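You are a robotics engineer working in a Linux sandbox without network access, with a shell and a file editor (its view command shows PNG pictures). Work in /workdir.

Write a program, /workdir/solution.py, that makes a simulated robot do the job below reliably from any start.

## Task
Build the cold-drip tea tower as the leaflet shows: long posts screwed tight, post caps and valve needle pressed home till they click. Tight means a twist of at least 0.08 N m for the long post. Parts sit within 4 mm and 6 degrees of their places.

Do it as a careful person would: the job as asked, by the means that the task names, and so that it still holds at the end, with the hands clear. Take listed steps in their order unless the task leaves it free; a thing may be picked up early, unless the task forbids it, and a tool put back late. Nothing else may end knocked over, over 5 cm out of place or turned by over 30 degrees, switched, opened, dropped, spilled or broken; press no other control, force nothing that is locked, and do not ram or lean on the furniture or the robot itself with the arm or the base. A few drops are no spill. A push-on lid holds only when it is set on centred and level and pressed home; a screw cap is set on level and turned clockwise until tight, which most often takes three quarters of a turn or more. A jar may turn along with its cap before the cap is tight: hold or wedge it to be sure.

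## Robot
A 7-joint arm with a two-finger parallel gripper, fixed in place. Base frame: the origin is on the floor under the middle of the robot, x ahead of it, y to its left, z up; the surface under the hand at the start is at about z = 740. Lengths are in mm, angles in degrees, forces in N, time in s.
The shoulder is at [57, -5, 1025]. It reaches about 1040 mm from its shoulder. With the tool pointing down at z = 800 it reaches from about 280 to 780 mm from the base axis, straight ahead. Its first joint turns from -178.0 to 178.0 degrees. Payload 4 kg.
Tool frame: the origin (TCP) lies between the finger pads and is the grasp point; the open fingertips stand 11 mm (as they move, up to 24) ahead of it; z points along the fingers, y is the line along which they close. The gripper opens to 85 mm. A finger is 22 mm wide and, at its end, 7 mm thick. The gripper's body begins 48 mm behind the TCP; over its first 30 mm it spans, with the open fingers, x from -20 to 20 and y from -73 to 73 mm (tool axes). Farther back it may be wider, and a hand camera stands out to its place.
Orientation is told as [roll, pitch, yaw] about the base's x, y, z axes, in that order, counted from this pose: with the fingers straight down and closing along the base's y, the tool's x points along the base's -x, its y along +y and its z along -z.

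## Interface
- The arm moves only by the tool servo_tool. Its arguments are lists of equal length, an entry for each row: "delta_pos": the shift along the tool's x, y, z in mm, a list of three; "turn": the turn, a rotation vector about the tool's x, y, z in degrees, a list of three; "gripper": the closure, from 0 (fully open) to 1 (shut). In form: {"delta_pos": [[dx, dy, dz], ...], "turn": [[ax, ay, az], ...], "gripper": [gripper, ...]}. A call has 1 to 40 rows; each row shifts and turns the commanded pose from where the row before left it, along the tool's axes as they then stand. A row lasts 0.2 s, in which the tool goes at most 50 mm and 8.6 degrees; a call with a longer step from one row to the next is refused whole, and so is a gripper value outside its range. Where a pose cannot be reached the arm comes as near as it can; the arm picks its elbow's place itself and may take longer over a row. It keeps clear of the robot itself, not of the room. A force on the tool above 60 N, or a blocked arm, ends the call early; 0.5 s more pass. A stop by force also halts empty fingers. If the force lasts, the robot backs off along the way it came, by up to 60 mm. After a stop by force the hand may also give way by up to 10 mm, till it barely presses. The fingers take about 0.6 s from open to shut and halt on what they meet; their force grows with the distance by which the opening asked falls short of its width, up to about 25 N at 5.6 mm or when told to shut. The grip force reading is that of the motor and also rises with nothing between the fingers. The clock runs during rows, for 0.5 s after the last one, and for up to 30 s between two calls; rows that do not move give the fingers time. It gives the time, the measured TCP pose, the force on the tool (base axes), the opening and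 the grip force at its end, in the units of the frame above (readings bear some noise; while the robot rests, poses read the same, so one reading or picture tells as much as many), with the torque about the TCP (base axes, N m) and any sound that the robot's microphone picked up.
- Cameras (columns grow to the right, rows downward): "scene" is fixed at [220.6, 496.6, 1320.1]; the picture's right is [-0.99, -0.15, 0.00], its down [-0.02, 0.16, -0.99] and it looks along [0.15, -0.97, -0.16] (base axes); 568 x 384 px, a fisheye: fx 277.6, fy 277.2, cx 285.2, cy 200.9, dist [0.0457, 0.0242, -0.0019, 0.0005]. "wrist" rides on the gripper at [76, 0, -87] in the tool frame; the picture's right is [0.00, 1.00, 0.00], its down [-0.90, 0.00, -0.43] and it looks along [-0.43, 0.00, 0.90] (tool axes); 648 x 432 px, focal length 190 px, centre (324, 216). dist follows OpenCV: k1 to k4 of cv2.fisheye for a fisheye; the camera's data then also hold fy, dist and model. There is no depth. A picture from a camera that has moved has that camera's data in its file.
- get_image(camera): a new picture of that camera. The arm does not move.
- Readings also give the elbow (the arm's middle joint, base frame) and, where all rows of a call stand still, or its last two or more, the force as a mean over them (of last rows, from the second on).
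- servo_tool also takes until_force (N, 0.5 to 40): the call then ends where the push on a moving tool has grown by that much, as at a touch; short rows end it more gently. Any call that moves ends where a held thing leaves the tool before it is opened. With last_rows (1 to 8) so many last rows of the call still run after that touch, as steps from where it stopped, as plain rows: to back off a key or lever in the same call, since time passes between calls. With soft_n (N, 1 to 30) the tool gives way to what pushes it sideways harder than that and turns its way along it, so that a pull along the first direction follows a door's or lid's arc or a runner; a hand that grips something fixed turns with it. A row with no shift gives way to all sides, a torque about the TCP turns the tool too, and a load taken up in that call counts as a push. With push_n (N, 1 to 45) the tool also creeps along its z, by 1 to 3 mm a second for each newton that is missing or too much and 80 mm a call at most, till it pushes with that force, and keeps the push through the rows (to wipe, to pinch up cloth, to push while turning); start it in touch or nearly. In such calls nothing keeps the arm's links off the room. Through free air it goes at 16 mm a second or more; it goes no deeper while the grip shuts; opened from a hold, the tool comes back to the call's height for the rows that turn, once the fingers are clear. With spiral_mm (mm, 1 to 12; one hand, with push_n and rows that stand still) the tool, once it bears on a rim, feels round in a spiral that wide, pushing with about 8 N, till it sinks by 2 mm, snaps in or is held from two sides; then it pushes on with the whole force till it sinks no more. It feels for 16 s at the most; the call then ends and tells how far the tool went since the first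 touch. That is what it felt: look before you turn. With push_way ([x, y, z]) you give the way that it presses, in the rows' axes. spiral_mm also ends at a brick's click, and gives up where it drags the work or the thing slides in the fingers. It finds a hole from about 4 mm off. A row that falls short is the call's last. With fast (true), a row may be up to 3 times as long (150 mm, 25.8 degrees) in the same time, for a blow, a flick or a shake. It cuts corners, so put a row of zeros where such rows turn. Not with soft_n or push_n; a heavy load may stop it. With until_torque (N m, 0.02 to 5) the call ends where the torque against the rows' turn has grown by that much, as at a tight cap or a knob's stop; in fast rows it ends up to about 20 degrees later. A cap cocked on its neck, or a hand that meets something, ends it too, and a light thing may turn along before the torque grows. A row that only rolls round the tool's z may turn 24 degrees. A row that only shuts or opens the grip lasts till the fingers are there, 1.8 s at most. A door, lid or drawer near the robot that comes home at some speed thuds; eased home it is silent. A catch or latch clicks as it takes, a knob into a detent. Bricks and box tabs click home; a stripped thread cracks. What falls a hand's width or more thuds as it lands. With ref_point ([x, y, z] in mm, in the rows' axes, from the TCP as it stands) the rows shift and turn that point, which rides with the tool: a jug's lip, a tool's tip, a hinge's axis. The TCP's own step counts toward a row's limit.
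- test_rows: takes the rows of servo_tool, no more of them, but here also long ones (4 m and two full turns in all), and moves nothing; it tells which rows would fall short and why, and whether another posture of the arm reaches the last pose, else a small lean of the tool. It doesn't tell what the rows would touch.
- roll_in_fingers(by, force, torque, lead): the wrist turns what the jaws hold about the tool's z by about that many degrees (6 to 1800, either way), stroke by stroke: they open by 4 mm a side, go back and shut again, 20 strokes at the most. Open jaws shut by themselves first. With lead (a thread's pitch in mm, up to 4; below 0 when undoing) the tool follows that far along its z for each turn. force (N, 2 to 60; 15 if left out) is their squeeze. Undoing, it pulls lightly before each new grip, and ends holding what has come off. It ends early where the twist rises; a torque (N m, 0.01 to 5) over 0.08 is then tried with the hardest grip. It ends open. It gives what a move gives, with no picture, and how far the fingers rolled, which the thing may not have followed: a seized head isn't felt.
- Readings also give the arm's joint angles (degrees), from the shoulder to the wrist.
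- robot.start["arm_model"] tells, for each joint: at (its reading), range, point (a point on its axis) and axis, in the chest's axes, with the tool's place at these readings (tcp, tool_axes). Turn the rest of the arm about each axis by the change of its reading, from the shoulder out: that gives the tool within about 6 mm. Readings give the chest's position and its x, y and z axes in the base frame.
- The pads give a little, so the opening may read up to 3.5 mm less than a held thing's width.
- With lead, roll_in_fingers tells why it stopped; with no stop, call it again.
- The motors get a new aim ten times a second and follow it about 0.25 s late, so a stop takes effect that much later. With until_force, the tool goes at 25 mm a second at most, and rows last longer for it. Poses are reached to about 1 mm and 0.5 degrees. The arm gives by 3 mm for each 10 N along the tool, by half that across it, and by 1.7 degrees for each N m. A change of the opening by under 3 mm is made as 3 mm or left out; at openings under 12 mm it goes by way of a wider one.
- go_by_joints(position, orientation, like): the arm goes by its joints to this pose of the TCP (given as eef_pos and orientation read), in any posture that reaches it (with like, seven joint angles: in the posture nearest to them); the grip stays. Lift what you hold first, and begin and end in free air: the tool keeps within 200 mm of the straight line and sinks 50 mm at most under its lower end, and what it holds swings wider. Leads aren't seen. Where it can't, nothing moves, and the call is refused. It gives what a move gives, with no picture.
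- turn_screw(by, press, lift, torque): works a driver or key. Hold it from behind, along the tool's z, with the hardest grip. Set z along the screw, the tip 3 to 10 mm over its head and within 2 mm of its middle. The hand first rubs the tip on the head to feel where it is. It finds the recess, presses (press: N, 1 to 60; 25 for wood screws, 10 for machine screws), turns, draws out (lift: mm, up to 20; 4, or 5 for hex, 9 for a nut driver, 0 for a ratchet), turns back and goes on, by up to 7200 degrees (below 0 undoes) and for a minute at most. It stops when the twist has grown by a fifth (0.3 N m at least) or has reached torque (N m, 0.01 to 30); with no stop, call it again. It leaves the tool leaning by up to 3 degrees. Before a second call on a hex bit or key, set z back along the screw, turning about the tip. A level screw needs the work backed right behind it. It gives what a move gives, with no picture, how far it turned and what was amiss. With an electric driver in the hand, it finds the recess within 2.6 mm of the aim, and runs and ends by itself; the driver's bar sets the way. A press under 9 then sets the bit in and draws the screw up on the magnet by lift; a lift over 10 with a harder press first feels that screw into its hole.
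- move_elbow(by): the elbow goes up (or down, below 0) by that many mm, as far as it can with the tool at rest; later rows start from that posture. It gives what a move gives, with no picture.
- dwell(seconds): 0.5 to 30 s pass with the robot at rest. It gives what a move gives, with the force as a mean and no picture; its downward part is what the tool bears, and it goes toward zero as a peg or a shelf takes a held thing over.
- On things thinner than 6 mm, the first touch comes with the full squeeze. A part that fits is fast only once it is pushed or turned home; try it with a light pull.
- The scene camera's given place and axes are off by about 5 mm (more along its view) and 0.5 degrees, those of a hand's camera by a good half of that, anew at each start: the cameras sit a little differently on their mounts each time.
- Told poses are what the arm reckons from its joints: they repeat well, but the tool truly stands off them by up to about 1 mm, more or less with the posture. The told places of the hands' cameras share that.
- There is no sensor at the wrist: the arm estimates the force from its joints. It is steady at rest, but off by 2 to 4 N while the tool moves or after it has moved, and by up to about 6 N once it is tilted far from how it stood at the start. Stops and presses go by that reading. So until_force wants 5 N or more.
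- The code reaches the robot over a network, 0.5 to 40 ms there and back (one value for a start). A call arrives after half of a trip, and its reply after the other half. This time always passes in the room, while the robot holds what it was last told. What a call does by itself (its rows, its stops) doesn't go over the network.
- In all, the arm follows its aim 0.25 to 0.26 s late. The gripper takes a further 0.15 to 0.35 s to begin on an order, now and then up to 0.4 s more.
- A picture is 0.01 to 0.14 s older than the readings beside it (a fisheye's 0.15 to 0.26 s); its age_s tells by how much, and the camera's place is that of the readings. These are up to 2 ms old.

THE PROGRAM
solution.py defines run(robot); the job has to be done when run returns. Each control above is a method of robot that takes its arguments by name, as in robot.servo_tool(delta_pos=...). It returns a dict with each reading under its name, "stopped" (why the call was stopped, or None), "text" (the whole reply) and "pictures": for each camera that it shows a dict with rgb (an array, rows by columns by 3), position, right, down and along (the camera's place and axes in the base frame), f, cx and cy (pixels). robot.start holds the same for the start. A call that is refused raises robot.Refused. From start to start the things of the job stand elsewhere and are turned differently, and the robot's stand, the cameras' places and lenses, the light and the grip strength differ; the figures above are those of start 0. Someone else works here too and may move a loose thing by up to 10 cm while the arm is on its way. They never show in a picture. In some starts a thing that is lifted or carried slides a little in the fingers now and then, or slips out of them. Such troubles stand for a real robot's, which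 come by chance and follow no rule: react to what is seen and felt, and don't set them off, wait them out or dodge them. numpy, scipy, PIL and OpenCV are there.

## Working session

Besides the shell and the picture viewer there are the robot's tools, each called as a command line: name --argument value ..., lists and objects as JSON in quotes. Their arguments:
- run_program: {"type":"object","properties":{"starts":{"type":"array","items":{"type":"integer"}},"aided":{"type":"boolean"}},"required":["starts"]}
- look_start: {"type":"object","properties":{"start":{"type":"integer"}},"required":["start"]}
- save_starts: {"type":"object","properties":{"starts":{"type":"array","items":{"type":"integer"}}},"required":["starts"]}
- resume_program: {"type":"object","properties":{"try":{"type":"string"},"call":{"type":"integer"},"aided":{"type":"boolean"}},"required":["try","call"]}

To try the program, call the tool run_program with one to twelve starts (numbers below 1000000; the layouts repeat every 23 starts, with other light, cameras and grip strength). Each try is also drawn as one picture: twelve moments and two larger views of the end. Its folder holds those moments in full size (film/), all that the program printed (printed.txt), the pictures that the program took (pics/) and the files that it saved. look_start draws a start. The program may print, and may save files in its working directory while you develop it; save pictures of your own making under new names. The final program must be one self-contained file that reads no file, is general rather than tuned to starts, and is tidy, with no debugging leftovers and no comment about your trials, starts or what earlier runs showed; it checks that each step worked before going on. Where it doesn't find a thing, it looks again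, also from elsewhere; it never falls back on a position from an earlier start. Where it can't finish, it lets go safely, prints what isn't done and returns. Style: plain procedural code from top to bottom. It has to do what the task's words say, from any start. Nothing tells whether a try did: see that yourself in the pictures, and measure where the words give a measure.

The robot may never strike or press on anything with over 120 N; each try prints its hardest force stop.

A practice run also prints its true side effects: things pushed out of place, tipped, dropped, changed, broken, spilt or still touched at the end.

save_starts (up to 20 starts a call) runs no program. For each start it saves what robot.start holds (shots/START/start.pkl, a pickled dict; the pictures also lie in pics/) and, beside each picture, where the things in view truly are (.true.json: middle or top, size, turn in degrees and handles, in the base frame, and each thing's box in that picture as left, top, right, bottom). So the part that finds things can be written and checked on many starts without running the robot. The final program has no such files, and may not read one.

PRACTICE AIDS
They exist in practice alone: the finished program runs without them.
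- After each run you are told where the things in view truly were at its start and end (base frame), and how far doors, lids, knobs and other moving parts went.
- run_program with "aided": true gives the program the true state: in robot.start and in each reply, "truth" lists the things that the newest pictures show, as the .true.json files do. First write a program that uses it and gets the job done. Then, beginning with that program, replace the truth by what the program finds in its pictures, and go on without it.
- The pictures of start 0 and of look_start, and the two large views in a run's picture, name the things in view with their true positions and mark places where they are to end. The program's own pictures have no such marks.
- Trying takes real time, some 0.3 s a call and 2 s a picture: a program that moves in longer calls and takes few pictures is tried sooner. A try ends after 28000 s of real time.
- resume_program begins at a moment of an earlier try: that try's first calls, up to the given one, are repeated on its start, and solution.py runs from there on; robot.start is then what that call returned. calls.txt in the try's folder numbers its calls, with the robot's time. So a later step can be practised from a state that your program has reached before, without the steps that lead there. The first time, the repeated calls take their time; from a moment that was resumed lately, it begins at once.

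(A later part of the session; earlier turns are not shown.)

```bash
cd /workdir && cat src/f_plan.py src/g_work.py
```

```text
# ---------------------------------------------------------------- choosing a grip

# How high over its foot the fingertips take a part, and how wide it is there.
GRIPS = {'long post': (99.5, 16), 'short post': (36, 16), 'needle': (95, 8), 'cap': (3, 19), 'carafe': (64, 48),
         'leaf glass': (56.5, 59.4), 'water glass': (62, 59.4), 'funnel': (3, 54), 'spreader': (8.8, 57),
         'lid': (7.5, 60), 'filter': (59.5, 8), 'ice grid': (52, 15), 'ring': (2.5, 54)}
RING_WALL = 50.7
MOST_LEAN = 73.0


def hold_of(name, tilt, lowest=None, bite=np.inf):
    """The part's pose in the tool's frame when the fingers take it at a tilt to its axis.

    The fingertips come down to the lowest height over its foot and go past its axis by no more than the bite.
    """
    slant = min(abs(tilt), 180 - abs(tilt))
    sine, cosine = np.sin(np.radians(slant)), np.cos(np.radians(slant))
    past = min(min(0.25 * slant, 7) * cosine + 5 * (slant >= 70), bite - 11 * cosine)
    tips = [np.sign(tilt) * past, 0, (GRIPS[name][0] if lowest is None else lowest) + 11 * sine]
    return np.linalg.inv(pose_of(tips, DOWN @ turn_by([0, tilt, 0])) @ pose_of(-finger_reach(GRIPS[name][1]) * UP))


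@cache
def holds_of(name, fallen):
    """The ways to hold a part, each with its tilt and with a cost that tells how poor a grip it is.

    A ring is taken by its wall between two holes. A fallen part may be taken anywhere along its width.
    """
    if name == 'ring':
        return [(hold_of(name, tilt) @ standing(0, 0, 0, side) @ standing(0, RING_WALL, 0, aside), 0, 0.5 * abs(tilt) + 0.1 * abs(aside))
                for tilt in (0, 12, -12) for aside in (0, 30, -30) for side in (0, 180)]
    if not fallen:
        return [(hold_of(name, side * tilt), tilt, 0) for tilt in (0, 10, 20, 32, 45, 56) for side in (1, -1)[:1 + (tilt > 0)]]
    width, reach = GRIPS[name][1], finger_reach(GRIPS[name][1])
    band = np.concatenate([np.arange(piece.z0, piece.z1, 0.5) for piece in SHAPES[name] if abs(piece.r0 + piece.r1 - width) < 0.8])
    holds = []
    for tilt in (0, 15, 30, 45, 56, 66, 78, 90, 104, 114, 124, 135, 150, 165, 180):
        top = height_of(name) - 2 - 22 * np.sin(np.radians(tilt))
        for lowest in (GRIPS[name][0], *np.arange(top, band[0] - 10, -max(6, len(band) / 10))):
            for bite, side in itertools.product({np.inf, width / 2 - 1.5 if width < 20 else np.inf}, (1, -1)):
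                hold = hold_of(name, side * tilt, lowest, bite)
                x, _, z = carried(hold, np.outer(band, UP)).T
                touched = band[(abs(x) < 11) & (z < reach) & (z > reach - 38)]
                if len(touched) >= 9 and (tilt <= 90 or lowest != GRIPS[name][0]):
                    lever = abs(touched.mean() - shape_points(name)[:, 2].mean())
                    holds.append((hold, tilt, max(0, 10 - len(touched) / 2) + 0.08 * lever))
    return holds


def best_stance(name, pose, hold, opening, rise, things, ample=20.0, margin=0.5):
    """The turn about the part's axis at which the hand has most room and reach, all the way up by the rise.

    Gives a merit, which is about 20 with ample room and minus infinity where no turn will do, and the turn.
    """
    spins = np.arange(0, 360, 120 if name == 'ring' else 5)
    tools = np.array([pose @ standing(0, 0, 0, spin) @ np.linalg.inv(hold) for spin in spins])
    turns = abs(arm_for(tools).joints[:, 6])
    leans = np.array([180 - lean_of(tool) for tool in tools])
    merit = np.where((turns <= 150 - 0.2 * leans) & (leans < MOST_LEAN) & (abs(tools[:, 2, 1]) < 0.3), 20.0, -np.inf)
    points, closed = hand_points(opening), hand_points(GRIPS[name][1])
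    itself = SimpleNamespace(name=name, pose=pose)
    bearers = [thing for thing in things if distance_to(thing, carried(pose, shape_points(name))).min() < 1.5]
    others = [thing for thing in things if not any(thing is bearer for bearer in bearers)]
    for lift in np.linspace(0, rise, 5):
        left = np.flatnonzero(merit > -np.inf)
        if not len(left):
            return -np.inf, 0
        lifted = pose_of([0, 0, lift]) @ tools[left]
        spare, free = arm_for(lifted).spare, room(lifted, points, others, ample)
        fits = (spare > 0) & (free > margin + 2) & (room(lifted, points, bearers + [itself], 1.0) > margin)
        if lift == 0:
            fits &= room(lifted, closed, bearers, 1.0) > margin
        merit[left] = np.where(fits, np.minimum(merit[left], np.minimum(20 * free / ample, 11 + 0.4 * spare)), -np.inf)
    merit -= 0.025 * turns + 60 * abs(tools[:, 2, 1])
    return merit.max(), spins[merit.argmax()]


def top_of(name, pose):
    return carried(pose, shape_points(name))[:, 2].max()


def rise_over(name, pose, hold):
    """How far the hand must go up from its grip for the fingertips to stand well over the part and its neighbours."""
    tips = carried(pose, np.linalg.inv(hold)[:3, 3])[2] - 26
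    return max(top_of(name, pose) + 15, safe_height()) - tips


def plan_take(name, pose, hold, things):
    best = SimpleNamespace(merit=-np.inf)
    for play, cost, enough in ((18, 0, 99), (9, 4, 12), (4.5, 9, -99)):
        if best.merit < enough:
            opening, rise = min(85, GRIPS[name][1] + play), rise_over(name, pose, hold)
            merit, spin = best_stance(name, pose, hold, opening, rise, things)
            if merit - cost > best.merit:
                best = SimpleNamespace(merit=merit - cost, hold=hold, spin=spin, opening=opening, rise=rise)
    return best


def plan_leave(name, pose, hold, over, things, margin=0.5):
    return best_stance(name, pose, hold, GRIPS[name][1] + 8, max(over, rise_over(name, pose, hold)), things, 8.0, margin)


def plan_carry(name, pose, seat, over, things, takes=None):
    """The best grip that suits both the part's place and its seat, or None; takes keeps what is known of the place."""
    best, takes = SimpleNamespace(merit=-np.inf), {} if takes is None else takes
    holds = holds_of(name, lean_of(pose) > 15)
    leans = [max(abs(tilt - lean_of(pose)), abs(tilt - lean_of(seat))) for _, tilt, _ in holds]
    for cost, k in sorted((0.45 * lean + holds[k][2], k) for k, lean in enumerate(leans) if lean < MOST_LEAN):
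        if best.merit > 16 - cost:
            break
        if k not in takes:
            takes[k] = plan_take(name, pose, holds[k][0], things)
        if takes[k].merit - cost > best.merit:
            free = min(takes[k].merit, plan_leave(name, seat, holds[k][0], over, things)[0])
            if free - cost > best.merit:
                best = SimpleNamespace(**{**vars(takes[k]), 'room': free, 'merit': free - cost})
    return best if best.merit > -np.inf else None


# ---------------------------------------------------------------- taking a part

def grip_on(part, way):
    return part.pose @ standing(0, 0, 0, way.spin) @ np.linalg.inv(way.hold)


def take_hold(part, way):
    """Comes down over the part, looking twice, and shuts the fingers on it."""
    def give_up(reason):
        set_opening(way.opening)
        move(shifted(grip_on(part, way), [0, 0, way.rise]), 10.0)
        forget(part)
        raise Trouble(reason)

    travel(shifted(grip_on(part, way), [0, 0, way.rise]), way.opening)
    view = look()
    before = part.pose  # dev
    pose, alike = settle([view], part.name, part.pose, 4, covers_of(part))
    gone = gone_from(view, part.pose[:3, 3]) + [part] * int(alike < 0.3)
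    if gone:
        note('gone', [thing.name for thing in gone], alike)
        for thing in gone:
            forget(thing)
        raise Trouble(f'the {gone[0].name} is not where it was')
    part.pose = pose
    note('  hover', (pose - before)[:3, 3], alike)
    move(shifted(grip_on(part, way), [0, 0, way.rise - 8]))
    if not follow(line_to(grip_on(part, way), 5.0), settle=1, until_force=9):
        if (state.tool - grip_on(part, way))[2, 3] > 2.5:
            give_up('the fingers met something')
        move_by([0, 0, 0.8])
        part.pose = pose = shifted(pose, [0, 0, (state.tool - grip_on(part, way))[2, 3]])
    on_side = 10 < lean_of(pose) < 170
    spread = [1.5, 1.5, 0, 0, 0, 1.5 if on_side or part.name == 'ring' else 0]
    pose, share = fit([look()], part.name, pose, spread, pose_of(state.tool[:3, 3]) if on_side else None, covers_of(part))
    note('  close', (pose - part.pose)[:3, 3], share, 'off', step_between(state.tool, grip_on(part, way), state.tool))
    if share < 0.22:
        give_up(f'the {part.name} is not where it was')
    part.pose = pose
    if abs(state.tool - grip_on(part, way))[:3, 3].max() > 0.7:
        move_by((grip_on(part, way) - state.tool)[:3, 3])
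    set_opening(0)
    note('  width', state.opening)
    if abs(state.opening - GRIPS[part.name][1] + 1) > 3:
        give_up('the fingers missed the ' + part.name)
    found = np.linalg.inv(state.tool) @ part.pose @ standing(0, 0, 0, way.spin)
    pads = pose_of([0, 0, finger_reach(state.opening)])
    step = step_between(way.hold, found, pads) * [1, 0, 1, 0, 1, 0]  # the pads centre the part and set it straight
    state.held, state.in_hand = part, nudged(way.hold, step, pads)
    note('  in hand', step)


def measure_in_hand(view, jammed=False):
    """Finds how the held part sits between the pads; it may have slid down or swung there, or been pushed up in a jam."""
    name, expected = state.held.name, held_pose()
    pads = state.tool @ pose_of([0, 0, finger_reach(state.opening) - 4])
    ring = name == 'ring'
    down = -state.tool[2, :3] * [1, 0, 1]

    def doubt(steps):
        slide = steps[..., :3] @ down / max(down @ down, 0.1)
        swing = np.minimum(abs(steps[..., 4]) * (0.008 if jammed or lean_of(state.held.pose) > 15 else 0.03), 0.12 + 0.004 * abs(slide))
        return 0.012 * np.linalg.norm(steps[..., :3] - slide[..., None] * down, axis=-1) + 0.001 * abs(slide) + swing

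    starts = []
    for slide in np.arange(-6 if jammed else 0, min(31, height_of(name) - GRIPS[name][0] * (lean_of(state.held.pose) < 15)), 6):
        steps = grid_steps({0: span(2, 1), 2: span(3, 0.5) + slide, 4: span(15, 0.75)})
        steps[:, :3] = steps[:, :1] * [1, 0, 0] + steps[:, 2:3] * down
        middle = nudged(np.eye(4), np.r_[slide * down, 0, 0, 0], pads)
        moves = moves_in(pads, steps)
        scores = outline_scores([view], name, middle @ expected, moves @ np.linalg.inv(middle)) - doubt(steps)
        starts.append((scores.max(), moves[scores.argmax()] @ expected))
    fits = [fit([view], name, expected, [0.4, 0.3 + ring, 0.4, 0.3 if ring else 0.15, 0.3, 0.7 if ring else 0], pads, windows=(2, 1.5, 1, 1))]
    fits += [fit([view], name, expected, [0.8, 0.4 + ring, 10, 0.7 if ring else 0.2, 2, 4 if ring else 0], pads, windows=(1.5, 1, 1), first=start)
             for _, start in sorted(starts, key=lambda pair: -pair[0])[:2]]
    merits = [share - doubt(step_between(expected, pose, pads)) - 0.05 * (k > 0) for k, (pose, share) in enumerate(fits)]
    pose, share = fits[int(np.argmax(merits))]
    k = 1 + int(np.argmax(merits[1:]))  # dev
    note('  held', step_between(expected, fits[0][0], pads), fits[0][1], 'free', step_between(expected, fits[k][0], pads), fits[k][1])
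    if np.argmax(merits): note('    SLID')  # dev
    state.in_hand = np.linalg.inv(state.tool) @ pose
    return share


# ---------------------------------------------------------------- setting a part in its seat

def tower():
    return [thing for thing in state.things if thing.built]


def measure_tower(view, point):
    """Corrects the built parts' poses together by those that stand nearest to the point. Tells whether they showed."""
    parts = sorted(tower(), key=lambda part: distance_to(part, point[None])[0])
    parts = [(part.name, part.pose) for k, part in enumerate(parts) if k < 6 or part.name in ('base', 'ring')]
    frame = pose_of([*state.base.pose[:2, 3], point[2]])
    step, share = fit_together([view], parts, np.array([1.5, 1.5, 0.7, 0.15, 0.15, 0.5]), frame, covers_near(point))
    note('  tower', step, share)
    if share > 0.4:
        for part in tower():
            part.pose = nudged(part.pose, step, frame)
    return share > 0.4


def find_tower():
    """Looks for the base anew; what is built on it has gone along with it."""
    base = state.base
    for views in (lambda: look_round(base.pose[:3, 3]), sweep):
        found = find_parts(views(), {'base': 1}, area_round(base.pose[:3, 3], 260), least=0.3)
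        if found:
            turn = wrapped(yaw_of(found[0].pose) - yaw_of(base.pose), 120)
            move = standing(*found[0].pose[:3, 3], yaw_of(base.pose) + turn) @ np.linalg.inv(base.pose)
            note('tower found', P6(found[0].pose), P6(base.pose))
            for part in tower():
                part.pose = move @ part.pose
            return
    raise Trouble('the base is not in sight')


def planned_seat(step):
    x, y = (0, 0) if step.place is None else POST_PLACES[step.place]
    base = state.base.pose
    return standing(*carried(base, [x, y, step.height]), yaw_of(base))


def bearer_of(step):
    return min((part for part in tower() if part.name == step.bearer), key=lambda part: np.linalg.norm((part.pose - planned_seat(step))[:3, 3]))


def seat_of(step):
    """Where the step's part is to end, by the part that bears it."""
    seat, bearer = planned_seat(step), bearer_of(step)
    if bearer.name != 'base':
        seat[:3, 3] = carried(bearer.pose, [0, 0, step.height - bearer.height])
    return seat


def measure_seat(view, step):
    """Measures the tower, and a bearing glass on its own, as it has play. Tells whether the tower showed."""
    if not measure_tower(view, seat_of(step)[:3, 3] + step.depth * UP):
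        return False
    bearer = bearer_of(step)
    if bearer.name in GLASSES:
        pose, share = fit([view], bearer.name, bearer.pose, [0.4, 0.4, 0, 0, 0, 0], covers=covers_of(bearer), windows=(1.5, 1, 1))
        note('  bearer', (pose - bearer.pose)[:2, 3], share)
        if share > 0.35:
            bearer.pose = pose
    return True


def tool_for(seat, above=0.0):
    return shifted(seat, [0, 0, above]) @ np.linalg.inv(state.in_hand)


def turn_at(seat, over):
    """The held part's turn about its axis that leaves the hand most room at the seat."""
    merit, spin = plan_leave(state.held.name, seat, state.in_hand, over, obstacles_but(), margin=-1.5)
    if merit == -np.inf:
        raise Trouble(f'the hand has no room to set the {state.held.name} down')
    return standing(0, 0, 0, spin)


def lower(seat, depth):
    """Lowers the held part under a force guard, slowly where it passes the rim at the depth over its seat.

    The aim is corrected on the way, by ever less, since each reading has its scatter. Tells how far short it stopped.
    """
    for above, step, gain in ((depth + 11, 4, 1), (depth + 7, 4, 0.5), (depth + 3, 4, 0.33), (depth - 4, 1, 0), (5, 2.5, 0), (-5, 1, 0)):
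        shift = (seat[:3, 3] + above * UP - held_pose()[:3, 3]) * [gain, gain, 1]
        if shift[2] < -1 and feel_by(shift, 6, step):
            break
        if gain == 0.33: note('    at', above, step_between(tool_for(seat, above), state.tool, pose_of(held_pose()[:3, 3])))  # dev
    short = held_pose()[2, 3] - seat[2, 3]
    note('    short', short, (held_pose() - seat)[:2, 3], state.reply['wrist_force'], state.reply['torque'])
    return short


def line_up(step, turn, jammed):
    """Looks and moves till the held part hangs upright over its seat. Gives its turn about its axis."""
    for _ in range(5):
        view, before = look(), state.in_hand
        if measure_in_hand(view, jammed) < 0.2:
            raise Trouble(f'the {step.name} does not sit well in the fingers')
        found = measure_seat(view, step)
        if not found:
            find_tower()
        if not found or abs(step_between(before, state.in_hand, before)).max() > 2:
            turn = turn_at(seat_of(step), step.over)
        goal = tool_for(seat_of(step) @ turn, step.over)
        off = abs(step_between(state.tool, goal, state.tool))
        if off[3:].max() > 20 or off[:3].max() > 25:
            travel(goal)
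        elif off[3:].max() > 0.55 or off[:3].max() > 4:
            move(goal)
        if found and off[3:].max() < 1.5 and off[:3].max() < 4:
            return turn
    raise Trouble(f'the {step.name} cannot be lined up')


def set_in(step):
    """Brings the held part over its seat and lowers it in; where it meets the rim, it looks again and aims anew."""
    turn = turn_at(seat_of(step), step.over)
    travel(tool_for(seat_of(step) @ turn, step.over))
    for attempt, aside in enumerate(((0, 0), (0, 0), (1.2, 0), (-1.2, 0), (0, 1), (0, -1))):
        turn = line_up(step, turn, attempt > 0)
        aim = shifted(seat_of(step) @ turn, turn_by([0, 0, yaw_of(state.tool)]) @ [*aside, 0])
        if -4 < lower(aim, step.depth) < step.left + 2:
            return
        move_by([0, 0, 4], 2.0)
        move_by([0, 0, seat_of(step)[2, 3] + step.over - held_pose()[2, 3]], 10.0)
    raise Trouble(f'the {step.name} does not go into its seat')


def release():
    part = let_go_of()
    set_opening(GRIPS[part.name][1] + 8)
    return part


def draw_back(part):
    rise = rise_over(part.name, part.pose, np.linalg.inv(state.tool) @ part.pose)
    move_by([0, 0, 10], 5.0)
    move_by([0, 0, rise - 10])


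def set_down(spot):
    """Puts the held part on the table or into the hole that it came from."""
    depth = 3 + (RACK_TOP - RACK_FLOOR) * (state.held.name in RACKED and lean_of(spot) < 15)
    spot = spot @ turn_at(spot, depth + 16)
    travel(tool_for(spot, depth + 16))
    measure_in_hand(look(), True)
    move(tool_for(spot, depth + 16))
    short = lower(spot, depth)
    part = release()
    draw_back(part)
    part.pose = shifted(spot, (part.pose - spot)[:3, 3] * [1, 1, 0])
    if abs(short) > 3.5 or min(abs(lean_of(spot) - tilt) for tilt in (0, *RESTS[part.name])) > 1:
        forget(part)


def screw_tight():
    for _ in range(4):
        reply = take(state.robot.roll_in_fingers(by=1500, force=30, torque=0.15, lead=1.0))
        note('  roll', reply['eef_pos'], reply['stopped'], reply['text'].split('\n')[-4:])
        state.closure = 1 - state.opening / 85
        if reply['stopped'] and 'torque asked' in reply['stopped']:
            return
    raise Trouble('the post does not get tight')


def press(way, force):
    """Pushes down by the way or up to the force, then takes the load off again."""
    feel_by([0, 0, -way], force, 0.7)
    note('  pressed', state.reply['eef_pos'], state.reply['wrist_force'], state.clicks)
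    for _ in range(3):
        if state.reply['wrist_force'][2] > 7:
            move_by([0, 0, 0.2 * state.reply['wrist_force'][2]], 3.0)
    note('  eased', state.reply['eef_pos'], state.reply['wrist_force'], state.clicks)


def press_with_fingertips(part, force):
    top = carried(part.pose, [0, 0, height_of(part.name)])
    set_opening(0)
    goal = pose_of(top + (finger_reach(0) + 12) * UP, facing(top, arm_terms(state.tool)[3]))
    travel(goal)
    if feel_by([0, 0, -22]):
        press(20, force)
    move_by([0, 0, 25], 8.0)


def check_seated(part, step):
    """Looks whether the part sits in its seat, in doubt from all sides; if so, it counts as built."""
    left = part.pose = standing(*part.pose[:2, 3], seat_of(step)[2, 3], yaw_of(part.pose))
    spread = [0.6, 0.6, 0, 0, 0, float(part.name == 'ring')]
    for least in (0.45, 0.35):
        views = [look()] if least > 0.4 else look_round(middle_of(part.name, left))
        for view in views:
            measure_seat(view, step)
        pose, share = fit(views, part.name, left, spread, covers=covers_of(part), windows=(1.5, 1, 1))
        note('  seated', (pose - left)[:2, 3], share, 'off seat', (pose - seat_of(step))[:2, 3])
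        if share > least and np.linalg.norm((pose - seat_of(step))[:2, 3]) < 3.8:
            part.pose, part.built, part.height = pose, True, step.height
            return
    forget(part)
    raise Trouble(f'the {part.name} does not sit in its seat')
```

```bash
cd /workdir && cat src/h_run.py dev/z_dev.py dev/off.py dev/L.py dev/build.py
```

```text
# ---------------------------------------------------------------- the job

def step_of(name, bearer, height, depth, over=0, left=0, place=None):
    """A step of the leaflet. The part's foot ends at the height over the table and passes its seat's rim
    at the depth over that; over is how high it comes in, and left what remains to be screwed or pressed."""
    return SimpleNamespace(name=name, bearer=bearer, height=height, depth=depth, over=over or depth + 16, left=left, place=place)


STEPS = ([step_of('long post', 'base', 24, 11, left=3, place=k) for k in range(3)]
         + [step_of('carafe', 'base', 24, 5), step_of('funnel', 'carafe', 95, 7), step_of('ring', 'base', 158, 28),
            step_of('leaf glass', 'ring', 118.3, 45, over=75), step_of('filter', 'leaf glass', 133, 57),
            step_of('spreader', 'leaf glass', 183.3, 7, over=38)]
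         + [step_of('short post', 'long post', 173, 13, place=k) for k in range(3)]
         + [step_of('ring', 'base', 239, 25)]
         + [step_of('cap', 'short post', 254, 10, left=5, place=k) for k in range(3)]
         + [step_of('water glass', 'ring', 216, 29, over=66), step_of('needle', 'water glass', 219, 11, over=103, left=5),
            step_of('ice grid', 'water glass', 258, 79), step_of('lid', 'water glass', 303, 22, over=45)])


def lift_off(part, way):
    note('  way', AX(part.pose), 'merit', way.merit, 'open', way.opening, 'tilt', lean_of(DOWN4 @ way.hold), 'terms', arm_terms(grip_on(part, way)))
    take_hold(part, way)
    move_by([0, 0, 12], 6.0)
    move_by([0, 0, way.rise - 12])


def free_spots(part, tilt):
    """Poses for the part at a tilt on open stretches of the table within easy reach, the roomiest first."""
    near, far, right, _ = state.area
    points = plane(np.arange(near + 60, far, 25.0), np.arange(right + 100, 450, 25.0), TABLE + 10).reshape(-1, 3)
    gap = np.min([distance_to(thing, points + [0, 0, z]) for thing in obstacles_but(part, state.fixtures[0]) for z in (0, 130)], 0)
    radius = np.linalg.norm((points - SHOULDER)[:, :2], axis=1)
    size = max(radius_of(part.name), height_of(part.name) / 2 * (tilt > 0))
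    usable = (gap > size + 18) & (radius > 300) & (radius < 680) & (np.linalg.norm((points - state.base.pose[:3, 3])[:, :2], axis=1) > 190)
    places = []
    for point in points[usable][np.argsort(-np.minimum(gap, 130)[usable] + 0.1 * abs(radius[usable] - 480))]:
        if len(places) < 14 and all(np.linalg.norm(point - place) > 45 for place in places):
            places.append(point)
    if not tilt:
        return [resting(part.name, x, y, 0, yaw_of(part.pose)) for x, y, _ in places]
    return [resting(part.name, x, y, tilt, bearing([x, y]) + turn) for x, y, _ in places for turn in (180, 120, 240, 60, 300, 0)]


def halts_of(part):
    """The tilts at which a part may be put down on its way. A disc that is left steeply on its edge tips upright."""
    if part.name in DISCS:
        return 0, 72
    if part.name in RACKED + SPOUTED and lean_of(part.pose) > 45:
        return [tilt for tilt in RESTS[part.name] if 0 < tilt < 110]
    return [tilt for tilt in RESTS[part.name] if tilt < 110]


def leads_on(name, spot, step, later):
    """Tells whether a part that is left at the spot can go on to its seat, or at least be stood up."""
    upright = resting(name, *middle_of(name, spot)[:2], 0, 0)
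    onward = plan_carry(name, upright if name in DISCS else spot, planned_seat(step), step.over, later)
    if not onward and lean_of(spot) > 45 and name in ('filter', 'ice grid', 'carafe', 'cap'):
        onward = plan_carry(name, spot, upright, 20, later)
    return bool(onward and onward.room > 8)


def put_aside(part, step, later):
    """Moves a part to a spot from which it can go on to its seat when the later things stand. Tells whether it did."""
    takes = {}
    for tilt in halts_of(part):
        for spot in free_spots(part, tilt):
            way = plan_carry(part.name, part.pose, spot, 20, obstacles_but(part), takes)
            if way and leads_on(part.name, spot, step, later):
                note('ASIDE', part.name, AX(part.pose), AX(spot), tilt)
                lift_off(part, way)
                set_down(spot)
                return True
    return False


def clear_the_way():
    """Moves aside the loose parts that could not be taken to their seats when their turn comes."""
    ahead = STEPS[state.done:]
    for k, step in enumerate(ahead):
        if step.place in (None, 2) and step.name not in RACKED:
            for part in [thing for thing in state.things if thing.name == step.name and not thing.built]:
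                later = [thing for thing in obstacles_but(part) if thing.name not in KIT or thing.built or thing.name in [s.name for s in ahead[k:]]]
                later += [SimpleNamespace(name=s.name, pose=planned_seat(s)) for s in ahead[:k]]
                way = plan_carry(part.name, part.pose, planned_seat(step), step.over, later)
                if (not way or way.room < 5) and put_aside(part, step, later) and missing():
                    return


def fetch(step):
    """Picks up the handiest part for the step; one that lies awkwardly is first put down in a better way."""
    parts, options = [part for part in state.things if part.name == step.name and not part.built], []
    for part in sorted(parts, key=lambda part: lean_of(part.pose)):
        way = plan_carry(part.name, part.pose, seat_of(step), step.over, obstacles_but(part))
        if way:
            options.append((part, way))
            if way.merit > 12:
                break
    if options:
        lift_off(*max(options, key=lambda option: option[1].merit))
    elif not any(put_aside(part, step, obstacles_but(part)) for part in parts):
        for part in parts:
            forget(part)
        raise Trouble(f'the {step.name} is out of reach')


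def put_back():
    """Sets the held part down where it was taken, or else on a free spot."""
    part = state.held
    spots = [spot for tilt in halts_of(part) for spot in free_spots(part, tilt)]
    near_tower = np.linalg.norm((part.pose - state.base.pose)[:2, 3]) < 90
    for spot in [part.pose] * (not near_tower) + spots:
        if plan_leave(part.name, spot, state.in_hand, 30, obstacles_but(), margin=-1.5)[0] > -np.inf:
            return set_down(spot)
    raise Trouble(f'there is no place to put the {part.name} down')


def screw_in(step):
    """Screws the held post tight; for that it has to be held from straight above."""
    part = state.held
    if lean_of(state.tool) < 178:
        draw_back(release())
        part.pose = shifted(seat_of(step), [0, 0, step.left])
        way = plan_take(part.name, part.pose, hold_of(part.name, 0), obstacles_but(part))
        if way.merit == -np.inf:
            raise Trouble('the hand has no room to turn the post')
        take_hold(part, way)
    state.held, part.pose = None, seat_of(step)
    screw_tight()
    draw_back(part)


def press_home(part):
    """Presses the held cap or needle till it clicks, if need be with the fingertips."""
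    clicks = state.clicks
    press(16, 32)
    draw_back(release())
    for force in (42, 55):
        if state.clicks == clicks:
            press_with_fingertips(part, force)
    if state.clicks == clicks:
        raise Trouble(f'the {part.name} did not click')


def do_step(step):
    if state.held:
        put_back()
    for _ in range(4):
        if missing():
            find_again(seat_of(step))
        if not state.held:
            clear_the_way()
        if not state.held and not missing():
            fetch(step)
    part = state.held
    if not part:
        raise Trouble(f'the {step.name} cannot be taken')
    set_in(step)
    if step.name == 'long post':
        screw_in(step)
    elif step.left:
        press_home(part)
    else:
        draw_back(release())
    check_seated(part, step)


def build():
    for step in STEPS[state.done:]:
        checkpoint()  # dev
        note('STEP', state.done, step.name)
        for attempts_left in range(7, -1, -1):
            try:
                do_step(step)
                break
            except Trouble as trouble:
                print('Trouble:', trouble)
                if not attempts_left or str(trouble).startswith('not found'):
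                    raise
        state.done += 1


def run(robot):
    begin(robot)
    state.done = 0
    try:
        if not restore():  # dev
            straighten_arm()
            survey()
        build()
    except (Trouble, robot.Refused) as trouble:
        print('Stopped:', trouble)
        if state.held:
            put_back()
        print('Not done:', ', '.join(step.name for step in STEPS[state.done:]))


import pickle, base64, zlib, time
np.set_printoptions(precision=2, suppress=True, linewidth=200)
DOWN4 = pose_of(rotation=DOWN)
CALLS = [0]
RESUME = None
def P6(p): return np.r_[p[:3,3],turn_of(p[:3,:3])]
def AX(p): return np.r_[p[:3,3],np.degrees(p[:2,2])]
def note(*a):
    with open('log.txt', 'a') as f: _print('[%d]' % CALLS[0], *[round(float(x), 2) if isinstance(x, (float, np.floating)) else x for x in a], file=f)
_print = print
def print(*a):
    note('PRINT', *a); _print(*a)
def heard(reply):
    if reply is getattr(state, 'last_heard', None): return
    state.last_heard = reply
    for l in reply.get('text', '').split('\n'):
        if 'sound' in l or 'heard' in l or 'click' in l or 'thud' in l: note('    SOUND', l[:200])
    if reply.get('stopped') and 'as much as was asked' not in reply['stopped']: note('    STOP', reply['stopped'][:200])
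class Counting:
    def __init__(s, r): s.r = r; s.start = r.start; s.Refused = r.Refused
    def __getattr__(s, n):
        f = getattr(s.r, n)
        def g(**k):
            CALLS[0] += 1
            forced = n == 'servo_tool' and sabotage(k)
            q = f(**k)
            if forced: q = dict(q, stopped='FORCED: the held thing left the tool')
            if n != 'get_image':
                with open('moves.txt', 'a') as m: _print(CALLS[0], n, len(k.get('turn', ())), q['time_s'], q['eef_pos'], q['orientation'], 'J', q['joint angles'], 'E', q['elbow'], 'F', q['wrist_force'], q['gripper_width'], q['stopped'],
                                                         [l for l in q['text'].split('\n') if 'short' in l or 'reach' in l], file=m)
            if 'truth' in q: TRUTH.append((CALLS[0], q['truth']))
            return q
        return g
TRUTH = []
DROP_RATE, DROP_SALT, DROP_STEPS = 0.0, 0, None
SAB = dict(step=-1, wait=None, count=0)
def sabotage(k):
    if not state.held or state.closure < 1 or 'until_force' in k: SAB['count'] = 0; return False
    if SAB['step'] != state.done:
        rng = np.random.default_rng([int(state.base.pose[0, 3] // 7), state.done, DROP_SALT])
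        armed = rng.random() < DROP_RATE and (DROP_STEPS is None or state.done in DROP_STEPS)
        SAB.update(step=state.done, wait=(2 if rng.random() < .45 else 3) if armed else None, rng=rng)
    SAB['count'] += 1
    n = len(k['gripper'])
    if SAB['wait'] is None or SAB['count'] < SAB['wait'] or n < 4: return False
    row = min(n - 2, SAB['rng'].integers(2, 6)) if SAB['wait'] == 2 else SAB['rng'].integers(1, max(2, n - 4))
    SAB['wait'] = None
    for key in ('delta_pos', 'turn'): k[key] = k[key][:row + 2] + [[0, 0, 0]] * 2
    k['gripper'] = [1.0 if i < row - 1 else max(0, 1 - (GRIPS[state.held.name][1] + 6) / 85) for i in range(len(k['turn']))]
    return True
RECORDS = []
def record(guess, views):
    RECORDS.append(dict(name=guess.name, at=pose_of(middle_of(guess.name, guess.pose)), guess=guess, views=[(v.told, v.told_f, v.centre, v.opening) for v in views], call=CALLS[0],
                        things=pickle.loads(pickle.dumps(state.things)), fixtures=list(state.fixtures), truth=[]))
    pickle.dump((RECORDS, state.mount, state.table_hue, state.area), open('drops.pkl', 'wb'))
    note('  guess', guess.name, middle_of(guess.name, guess.pose).round(), round(lean_of(guess.pose)), guess.likeness)
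def checkpoint():
    d = {k: v for k, v in vars(state).items() if k not in ('robot', 'reply', 'options', 'last_heard', 'tool', 'opening')}
    pickle.dump((CALLS[0], d), open('ck_%02d.pkl' % state.done, 'wb'))
def restore():
    if RESUME is None: return False
    CALLS[0], d = pickle.loads(zlib.decompress(base64.b64decode(RESUME)))
    vars(state).update(d)
    return True
_run = run
def run(robot):
    t = time.process_time()
    try: _run(Counting(robot))
    finally:
        if TRUTH: pickle.dump(TRUTH, open('truth.pkl', 'wb'))
        print('END done', state.done, 'cpu %.0f' % (time.process_time() - t), 'time', state.reply['time_s'])
# offline helpers
import sys,glob,json,os,pickle
sys.path.insert(0,'/workdir/dev')
import geo
for f in sorted(glob.glob('/workdir/src/[a-y]_*.py')): exec(compile(open(f).read(),f,'exec'),globals())
note=lambda *a:print(*a)
heard=lambda r:0
np.set_printoptions(precision=2,suppress=True,linewidth=170)
state.mount=np.zeros(7)
MOUNT=pose_of([76.35,0,-86.0],np.array([[0,1,0],[-.9026,0,-.4305],[-.4305,0,.9026]]).T)
def V(path,opening=85):
    c=geo.load(path);v=view_of(c,None,opening);v.tool=v.told@np.linalg.inv(MOUNT);v.path=path;return v
def pics(run): return sorted(glob.glob(f'/workdir/runs/{run}/pics/*wrist.png'))
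def overlay(v,parts,sc=4,pad=12,covers=(),box=None):
    O=[outline(v,n,p,covers) for n,p in parts];Q=[project(v,o[0]) for o in O]
    A=np.concatenate(Q+[np.zeros((0,2))])
    if box is not None: lo,hi=np.array(box[:2]),np.array(box[2:])
    elif len(A): lo=np.maximum(A.min(0)-pad,0).astype(int);hi=np.minimum(A.max(0)+pad,[648,432]).astype(int)
    else: lo,hi=np.array([0,0]),np.array([648,432])
    im=v.image[lo[1]:hi[1],lo[0]:hi[0],::-1];im=np.clip(255*(im/np.percentile(im,99.5))**.8,0,255).astype(np.uint8)
    if sc>20: sc=sc/max(im.shape[:2])
    im=cv2.resize(im,None,fx=sc,fy=sc,interpolation=cv2.INTER_CUBIC)
    for (P,N,_),q in zip(O,Q):
        if not len(P): continue
        d,w=nearest_edges(v,P,N,1)
        for p,dd,ww in zip(q,d,w): cv2.circle(im,tuple(np.round(((p-lo+.5)*sc-.5)*16).astype(int)),14,(0,255,0) if ww>.3 and abs(dd)<.7 else (0,0,255),-1,cv2.LINE_AA,4)
    return im
def sheet(ims,out,cols=4):
    rows=[]
    for k in range(0,len(ims),cols):
        r=ims[k:k+cols];h=max(i.shape[0] for i in r);rows.append(np.hstack([np.pad(i,((0,h-i.shape[0]+3),(0,3),(0,0))) for i in r]))
    w=max(r.shape[1] for r in rows);cv2.imwrite(out,np.vstack([np.pad(r,((0,0),(0,w-r.shape[1]),(0,0))) for r in rows]))
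def P6(p): return np.r_[p[:3,3],turn_of(p[:3,:3])]
def AX(p): return np.r_[p[:3,3],np.degrees(p[:2,2])]
def dims(views,name,pose,covers=(),wins=(2,1.5,1,1),free=np.array([3,3,0,0,0,1])):
    """per-rim dz, dr; poses: one pose, or a list with one for each view"""
    shape=SHAPES[name];out={}
    poses=pose if isinstance(pose,list) else [fit(views,name,pose,free,covers=covers)[0]]*len(views)
    for v,pose in zip(views,poses):
        P,N,_=outline(v,name,pose,covers,spacing=1.0)
        if not len(P): continue
        L=carried(np.linalg.inv(pose),P);d,w=nearest_edges(v,P,N,wins[0]);J=pixel_rates(v,P,N,pose)
        for i in range(len(P)):
            key=None
            for s in shape:
                o=L[i,:2]-s.at;r=np.linalg.norm(o)
                for z,rr in ((s.z0,s.r0),(s.z1,s.r1),(s.z0,s.bore),(s.z1,s.bore)):
                    if rr and abs(r-rr)<1e-3 and abs(L[i,2]-z)<1e-3: key=('rim',z,rr);oo=o/r
                if key is None and s.r0 and s.z0<L[i,2]<s.z1 and abs(r-np.interp(L[i,2],[s.z0,s.z1],[s.r0,s.r1]))<1e-3: key=('limb',s.z0,s.r0);oo=o/r
            out.setdefault(key,[]).append([J[i,2],J[i,:2]@oo,d[i],w[i]])
    print(name,P6(poses[0]))
    for k in sorted(out):
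        a=np.array(out[k]);x=np.zeros(2)
        for it in range(8):
            W=a[:,3]/(1+((a[:,2]-a[:,:2]@x)/.35)**2);H=(a[:,:2].T*W)@a[:,:2]+np.eye(2)*.3
            x=np.linalg.solve(H,(a[:,:2].T*W)@a[:,2])
        print('  ',k,'n',len(a),'good %.2f'%W.mean(),'z %.2f r %.2f'%(k[1]+x[0],k[2]+x[1]),'sd',np.sqrt(np.diag(np.linalg.inv(H)))*.7)
    return poses[0]
NAMES={'tower base':'base','shelf ring':'ring','glass carafe':'carafe','carafe funnel':'funnel','short leaf glass':'leaf glass','tall water glass':'water glass','stemmed leaf filter':'filter','drip spreader':'spreader','ice grid':'ice grid','wooden lid':'lid','post cap':'cap','long post':'long post','short post':'short post','glass holder':'holder'}
def truth_of(run):
    t=pickle.load(open(f'/workdir/runs/{run}/truth.pkl','rb'))+json.load(open(f'/workdir/shots/{int(run.split("start")[1])%23}/pics/000_wrist.true.json'))['things']+json.load(open(f'/workdir/shots/{int(run.split("start")[1])%23}/pics/000_scene.true.json'))['things']
    out=[]
    for x in t:
        n=NAMES.get(x['name'])
        if n and not any(o.name==n and np.linalg.norm(o.c-x['centre'])<5 for o in out):
            out.append(SimpleNamespace(name=n,c=np.array(x['centre']),tilt=x['tilt'],yaw=x['yaw'],pose=standing(*x['centre'][:2],x['foot_top_z'][0],x['yaw'])))
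    return out
SURVEYS=[os.path.basename(r) for r in sorted(glob.glob('/workdir/runs/014_*')) if os.path.exists(r+'/truth.pkl')]
def CK(run,step):
    c,d=pickle.load(open(glob.glob(f'/workdir/runs/{run}*/ck_{step:02d}.pkl')[0],'rb'));vars(state).update(d);state.base=next(t for t in state.things if t.name=='base');return c
def PV(run,call,opening=85):
    f=[p for p in sorted(glob.glob(f'/workdir/runs/{run}*/pics/*wrist.png')) if int(os.path.basename(p).split('_')[0])>=call]
    return V(min(f,key=lambda p:int(os.path.basename(p).split('_')[0])),opening)
def TR(run,call,name=None):
    T=pickle.load(open(glob.glob(f'/workdir/runs/{run}*/truth.pkl')[0],'rb'));t=min(T,key=lambda a:abs(a[0]-call))[1]
    return [(x['name'],x['centre'],x['tilt'],x['yaw'],x['foot_top_z']) for x in t if name is None or name in x['name']]
def raw(v,box,sc=4):
    im=v.image[box[1]:box[3],box[0]:box[2],::-1];im=np.clip(255*(im/np.percentile(im,99.5))**.7,0,255).astype(np.uint8)
    return cv2.resize(im,None,fx=sc,fy=sc,interpolation=cv2.INTER_CUBIC)
def PV(run,call,opening=85):
    d=glob.glob(f'/workdir/runs/{run}*')[0]
    calls=[int(l.split()[0]) for l in open(d+'/calls.txt') if 'get_image' in l]
    f=sorted(glob.glob(d+'/pics/*wrist.png'),key=lambda p:int(os.path.basename(p).split('_')[0]))
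    n=min(len(f)-1,len(calls));f=f[-n:];calls=calls[-n:]
    return V(f[int(np.argmin(abs(np.array(calls)-call)))],opening)
import re
def calls(run,step):
    f=glob.glob(f'/workdir/runs/{run}*')[0];t=open(f+'/log.txt' if os.path.exists(f+'/log.txt') else f+'/printed.txt').read()
    t=t.split(f'STEP {step} ')[1].split('STEP')[0];out={}
    for c,k in re.findall(r'\[(\d+)\] +(\w+)',t): out.setdefault(k,[]).append(int(c))
    w=re.findall(r'way \[([^\]]*)\].*open ([\d.]+) tilt ([\d.]+)',t)[-1]
    return out,np.array(w[0].split(),float),float(w[1]),float(w[2])
def PV(run,call,opening=85):
    d=glob.glob(f'/workdir/runs/{run}*')[0]
    calls=[int(l.split()[0]) for l in open(d+'/calls.txt') if 'get_image' in l]
    f=sorted([p for p in glob.glob(d+'/pics/*.png') if not os.path.basename(p).startswith('000')],key=lambda p:int(os.path.basename(p).split('_')[0]))
    n=min(len(f),len(calls));f=f[-n:];calls=calls[-n:]
    return V(f[int(np.argmin(abs(np.array(calls)-call)))],opening)
def DROPS(prefix='027'):
    out=[]
    for d in sorted(glob.glob(f'/workdir/runs/{prefix}*/drops.pkl')):
        run=d.split('/')[-2];L,mount,hue,area=pickle.load(open(d,'rb'))
        files=sorted(glob.glob(f'/workdir/runs/{run}/pics/*wrist.png'));P=np.array([json.load(open(f[:-4]+'.json'))['position'] for f in files])
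        for x in L:
            x['files']=[files[np.linalg.norm(P-t[0][:3,3],axis=1).argmin()] for t in x['views']]
            x.update(run=run,mount=mount,hue=hue,area=area);out.append(SimpleNamespace(**x))
    return out
def USE(d):
    state.mount,state.table_hue,state.area,state.things,state.fixtures,state.held=d.mount,d.hue,d.area,list(d.things),[f for f in d.fixtures],None
    state.base=next(t for t in state.things if t.name=='base')
    return [V(f) for f in d.files]
# L.py runprefix [pattern]: digest of the logs
import sys,glob,re
for f in sorted(glob.glob(f'/workdir/runs/{sys.argv[1]}*/log.txt')):
    print('==',f.split('/')[-2]);step=''
    for l in open(f):
        l=re.sub(r' +',' ',l.rstrip())
        if 'STEP' in l: step=l.split('STEP ')[1];n=0
        w=l.split()[1] if len(l.split())>1 else ''
        show=w in('PRINT','LOST','gone','found','ASIDE','SOUND','NOTE','guess') and 'snap' not in l and 'thud' not in l or w=='STOP' and 'twist' not in l and 'FORCED' not in l
        if w=='held': held=l
        if w=='SLID': l=held+' SLID';show=True
        if w=='held' and float(l.split('free')[0].split()[-1])<.4 and float(l.split()[-1])<.5: show=True
        if w=='short' and float(l.split()[2])>(5 if re.search('post|cap|needle',step) else 1.8): show=True
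        if w=='seated':
            v=[float(x) for x in re.findall(r'-?\d+\.\d*',l)]
            if v[2]<.45 or max(abs(v[3]),abs(v[4]))>2.2: show=True
        if w=='tower' and 'found' not in l and float(l.split()[-1])<.5: show=True
        if len(sys.argv)>2 and re.search(sys.argv[2],step+' '+l): show=True
        if show: print('  ',step,'|',l[:170])
# build.py [dev|final] [run step]
import sys,glob,pickle,zlib,base64,re
src=''.join(open(f).read() for f in sorted(glob.glob('/workdir/src/*.py')))
if sys.argv[1]=='dev':
    dev=open('/workdir/dev/z_dev.py').read()
    if len(sys.argv)>2:
        b=open(glob.glob(f'/workdir/runs/{sys.argv[2]}*/ck_{int(sys.argv[3]):02d}.pkl')[0],'rb').read()
        dev=dev.replace('RESUME = None','RESUME = %r'%base64.b64encode(zlib.compress(b)).decode());print('resume at call',pickle.loads(b)[0])
    import os
    if os.environ.get('DROP'): dev=dev.replace('DROP_STEPS = 0.0, 0, None','DROP_STEPS = '+os.environ['DROP'])
    src+=dev
else:
    src=src.replace("    if not restore():  # dev\n            straighten_arm()\n            survey()","    straighten_arm()\n        survey()")
    src=''.join(l for l in src.splitlines(True) if not l.rstrip().endswith('# dev') and not l.lstrip().startswith('note('))
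compile(src,'solution.py','exec')
open('/workdir/solution.py','w').write(src)
```

```bash
cd /workdir && ls runs | tail -12; grep -n -A14 "STEP 16" runs/032_start51/log.txt | cut -c1-220 | head -40
```

```text
029_start62
030_start47
030_start53
031_start51
031_start53
031_start54
031_start61
031_start62
032_start51
032_start54
032_start63
032_start64
222:[401] STEP 16 water glass
223-[401]   way [ 918.38 -255.54  740.      0.     -0.  ] merit -2.48 open 77.4 tilt 45.0 terms [-16.69 887.07 823.45  11.69   9.12 -44.07]
224-[405]   hover [-0.27  0.54 -0.  ] 0.62
225-[408]   close [ 0.16 -0.09 -0.  ] 0.48 off [ 0.42  0.13 -0.03  0.14 -0.2   0.03]
226-[409]   width 57.9
227-[409]   in hand [-0.11  0.   -0.17  0.   -0.    0.  ]
228-[416]   held [-0.32 -0.21  0.79 -0.16 -0.68 -0.  ] 0.56 free [-0.36 -0.26  0.62 -0.01 -1.28 -0.  ] 0.53
229-[416]   tower [0. 0. 0. 0. 0. 0.] 0.0
230-[429] tower found [599.99 -21.29 740.    -0.     0.   -47.84] [601.81 -20.72 739.97   0.16  -0.51  31.42]
231-[436]   held [-0.1  -0.01  0.1  -0.07  0.09 -0.  ] 0.55 free [-0.14 -0.06 -0.38  0.04 -1.29  0.  ] 0.5
232-[436]   tower [0. 0. 0. 0. 0. 0.] 0.0
233-[449] tower found [600.14 -21.54 740.     0.     0.   -36.37] [599.99 -21.29 740.     0.    -0.    72.16]
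234-[455]   held [ 0.08 -0.01  0.02 -0.04  0.13 -0.  ] 0.56 free [-0.03 -0.03 -0.57  0.01 -1.68  0.  ] 0.51
235-[455]   tower [0. 0. 0. 0. 0. 0.] 0.0
236-[467] tower found [600.26 -21.29 740.     0.     0.   -31.07] [600.14 -21.54 740.     0.     0.    83.63]
```

```bash
cd /workdir && awk '/STEP 5 /,/STEP 6 /' runs/032_start64/log.txt | cut -c1-200 | head -70; awk '/STEP 12 /,/STEP 13 /' runs/032_start64/log.txt | cut -c1-200 | head -60
```

```text
[183] STEP 5 ring
[183]   way [472.69 163.04 740.    -0.    -0.  ] merit 18.9 open 72 tilt 0.0 terms [ 15.92 415.74 763.03 -30.64  -0.    -0.  ]
[186]   hover [-0.17  0.04  0.  ] 0.91
[189]   close [-0.14 -0.25 -0.  ] 0.89 off [-0.36  0.03  1.23 -0.17 -0.11 -0.06]
[191]   width 53.2
[191]   in hand [ 0.04  0.    0.27 -0.   -0.1  -0.  ]
[195]   held [-0.26 -0.31  0.33 -0.14 -0.26 -0.26] 0.91 free [-0.28 -0.33  0.36 -0.12 -0.32 -0.23] 0.92
[195]   tower [ 0.48 -0.38  0.03  0.01 -0.03 -0.09] 0.77
[198]     at 31 [-0.19 -0.38  0.74 -0.29  0.02  0.22]
[200]     short 26.84 [-0.02 -0.34] [-1.9, 0.3, -1.3] [-0.13, -0.23, -0.13]
[203]   held [-0.06 -0.01  0.02  0.01  0.04  0.05] 0.94 free [-0.09 -0.01  0.03  0.02  0.06  0.07] 0.94
[203]   tower [-0.04 -0.15  0.09  0.02 -0.01 -0.29] 0.78
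[206]     at 31 [ 0.01 -0.13  0.53 -0.26 -0.01  0.46]
[208]     short 25.54 [-0.56 -0.69] [-1.4, -0.6, -0.1] [0.12, -0.06, -0.15]
[211]   held [-0.01  0.01  0.01  0.   -0.02  0.03] 0.93 free [-0.01  0.    0.    0.   -0.02  0.02] 0.94
[211]   tower [-0.08  0.27  0.05  0.02 -0.01 -0.31] 0.82
[215]     at 31 [ 0.39 -0.34  0.34  0.14  0.12 -0.15]
[217]     short 27.54 [ 0.79 -0.54] [-0.1, 0.6, -0.5] [0.0, 0.05, 0.02]
[220]   held [-0.01 -0.   -0.04  0.   -0.16  0.02] 0.92 free [-0.03 -0.   -0.04  0.01 -0.2   0.05] 0.94
[220]   tower [ 0.11 -0.16  0.08  0.01 -0.01 -0.34] 0.8
[223]     at 31 [-0.46 -0.1  -0.9   0.06  0.26  0.17]
[226]     short -0.3 [-0.16  0.  ] [-1.1, 1.1, 0.3] [-0.14, -0.03, -0.09]
[230]   tower [-0.15  0.27  0.65 -0.08 -0.05  0.76] 0.73
[230]   seated [0.91 0.05] 0.91 off seat [-0.16 -0.78]
[230] STEP 6 leaf glass
[378] STEP 12 ring
[378]   way [683.97 141.02 740.     0.     0.  ] merit 18.92 open 72 tilt 0.0 terms [  9.37 604.52 763.03 -42.24   0.     0.  ]
[381]   hover [0.02 0.12 0.  ] 0.92
[384]   close [-0.   -0.07 -0.  ] 0.89 off [-0.07 -0.05  0.41  0.14 -0.2  -0.25]
[385]   width 53.2
[385]   in hand [ 0.17 -0.    0.57  0.   -0.2  -0.  ]
[389]   held [-0.39 -0.27  0.31  0.07 -0.2  -0.27] 0.92 free [-0.45 -0.28  0.39  0.12 -0.23 -0.19] 0.93
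[389]   tower [-0.41  0.41 -0.05  0.07 -0.19 -0.  ] 0.86
[392]     at 28 [-0.64 -0.13  0.03  0.01  0.12  0.51]
[394]     short 23.53 [ 0.43 -0.58] [0.2, 1.3, -0.2] [-0.09, 0.0, -0.01]
[397]   held [-0.07  0.01  0.03  0.04 -0.17  0.1 ] 0.94 free [-0.09  0.01  0.04  0.05 -0.21  0.12] 0.94
[397]   tower [-0.5  -0.55  0.14  0.   -0.06 -0.07] 0.91
[400]     at 28 [-0.04 -0.27  0.4   0.01  0.21  0.47]
[401]     short 23.7 [0.77 0.3 ] [0.1, 0.5, -0.8] [-0.09, -0.05, -0.05]
[404]   held [-0.02  0.    0.01  0.    0.02  0.03] 0.9 free [-0.03  0.    0.01  0.    0.02  0.03] 0.9
[404]   tower [ 0.    0.13 -0.05 -0.02 -0.01  0.1 ] 0.93
[407]     at 28 [-0.71 -0.32  0.15 -0.03  0.28  0.35]
[409]     short 23.84 [0.56 0.03] [0.2, -0.9, -0.1] [0.24, 0.06, 0.04]
[412]   held [-0.03 -0.01 -0.   -0.   -0.04  0.03] 0.89 free [-0.04 -0.01 -0.01 -0.   -0.05  0.04] 0.89
[412]   tower [ 0.28  0.09 -0.1   0.01  0.03 -0.06] 0.88
[415]     at 28 [-0.52  0.71  0.15 -0.05  0.31  0.37]
[417]     short 15.33 [ 0.32 -0.51] [-1.2, -0.5, -1.6] [0.08, -0.21, 0.15]
[420]   held [ 0.44  0.11 -0.38  0.22 -0.05 -0.29] 0.35 free [ 0.04  0.   -0.78 -0.04  7.79  0.01] 0.94
[420]     SLID
[420]   tower [-0.05  0.28  0.   -0.04 -0.05  0.08] 0.88
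[422]   held [-0.06  0.02  0.03  0.04  0.01  0.06] 0.94 free [-0.07  0.02  0.03  0.04  0.01  0.07] 0.94
[422]   tower [ 0.48 -0.19  0.13  0.04  0.08 -0.06] 0.85
[425]     at 28 [-0.49 -0.68 -0.18 -0.13  0.03  0.31]
[427]     short 23.32 [-0.1  -0.28] [-0.1, 1.1, -0.7] [-0.17, -0.1, 0.01]
[430]   held [-0.02 -0.02 -0.03 -0.01 -0.04 -0.  ] 0.94 free [-0.02 -0.02 -0.03 -0.01 -0.05 -0.  ] 0.94
[430]   tower [-0.07  0.15  0.01  0.    0.02  0.02] 0.82
[433]     at 28 [-0.37  0.3   0.02 -0.17  0.06  0.29]
[434]     short 23.42 [-0.27  0.3 ] [0.4, -0.6, -0.3] [0.03, -0.07, 0.06]
[436] PRINT Trouble: the ring does not go into its seat
[438]   held [0.05 0.06 0.1  0.01 0.09 0.01] 0.89 free [0.05 0.06 0.11 0.02 0.1  0.01] 0.89
[442]     at 6.0 [ 0.32 -0.06 -0.73 -0.16 -0.07 -0.14]
[444]     short -0.62 [0.12 0.04] [-0.5, 0.0, -1.1] [0.14, 0.1, -0.09]
[447]   way [684.11 141.12 740.     0.     0.  ] merit 18.92 open 72 tilt 0.0 terms [  9.39 604.59 763.03 -42.4    0.     0.  ]
[450]   hover [ 0.52 -0.06  0.  ] 0.93
[453]   close [-0.11  0.26 -0.  ] 0.89 off [-1.22  0.06  1.25  0.08  0.13 -0.23]
[455]   width 53.2
[455]   in hand [-0.14 -0.    0.07  0.    0.1  -0.  ]
[459]   held [-0.11 -0.24  0.29  0.06 -0.12 -0.18] 0.93 free [-0.12 -0.24  0.32  0.08 -0.15 -0.17] 0.92
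[459]   tower [-0.7  -0.18 -0.09 -0.04 -0.07  0.1 ] 0.88
[462]     at 28 [-0.32  0.55 -0.32  0.16  0.23 -0.1 ]
[463]     short 23.68 [0.08 0.04] [-1.5, 1.5, 0.3] [-0.2, -0.23, -0.02]
[466]   held [-0.02 -0.01  0.08  0.04 -0.04  0.02] 0.91 free [-0.02 -0.01  0.1   0.05 -0.06  0.02] 0.91
[466]   tower [ 0.35  0.32 -0.07 -0.04 -0.01 -0.08] 0.88
[469]     at 28 [-0.56 -0.57  0.61  0.09  0.23  0.37]
[470]     short 23.71 [ 0.13 -0.27] [0.3, 0.8, -1.9] [0.05, 0.02, 0.05]
[473]   held [ 0.01  0.   -0.02 -0.01  0.02 -0.  ] 0.92 free [ 0.01  0.   -0.03 -0.02  0.02 -0.  ] 0.92
[473]   tower [-0.29  0.16  0.03  0.   -0.04  0.06] 0.91
[476]     at 28 [ 0.29 -0.54  0.09  0.09  0.21  0.31]
[478]     short 23.99 [ 0.22 -0.52] [-0.7, 0.5, -1.1] [0.0, -0.18, -0.1]
[481]   held [-0.04  0.01  0.    0.    0.02  0.04] 0.91 free [-0.04  0.01  0.    0.    0.02  0.04] 0.91
[481]   tower [ 0.04 -0.11  0.03 -0.01  0.01 -0.15] 0.87
[484]     at 28 [ 0.21  0.19 -0.24  0.1   0.2   0.42]
[486]     short 15.08 [-0.31 -0.81] [0.8, -0.7, -2.0] [0.02, 0.08, 0.08]
[489]   held [ 0.21 -0.02 -0.38  0.2  -0.02 -0.08] 0.37 free [-0.02 -0.01 -0.75 -0.01  7.5   0.08] 0.91
[489]     SLID
```

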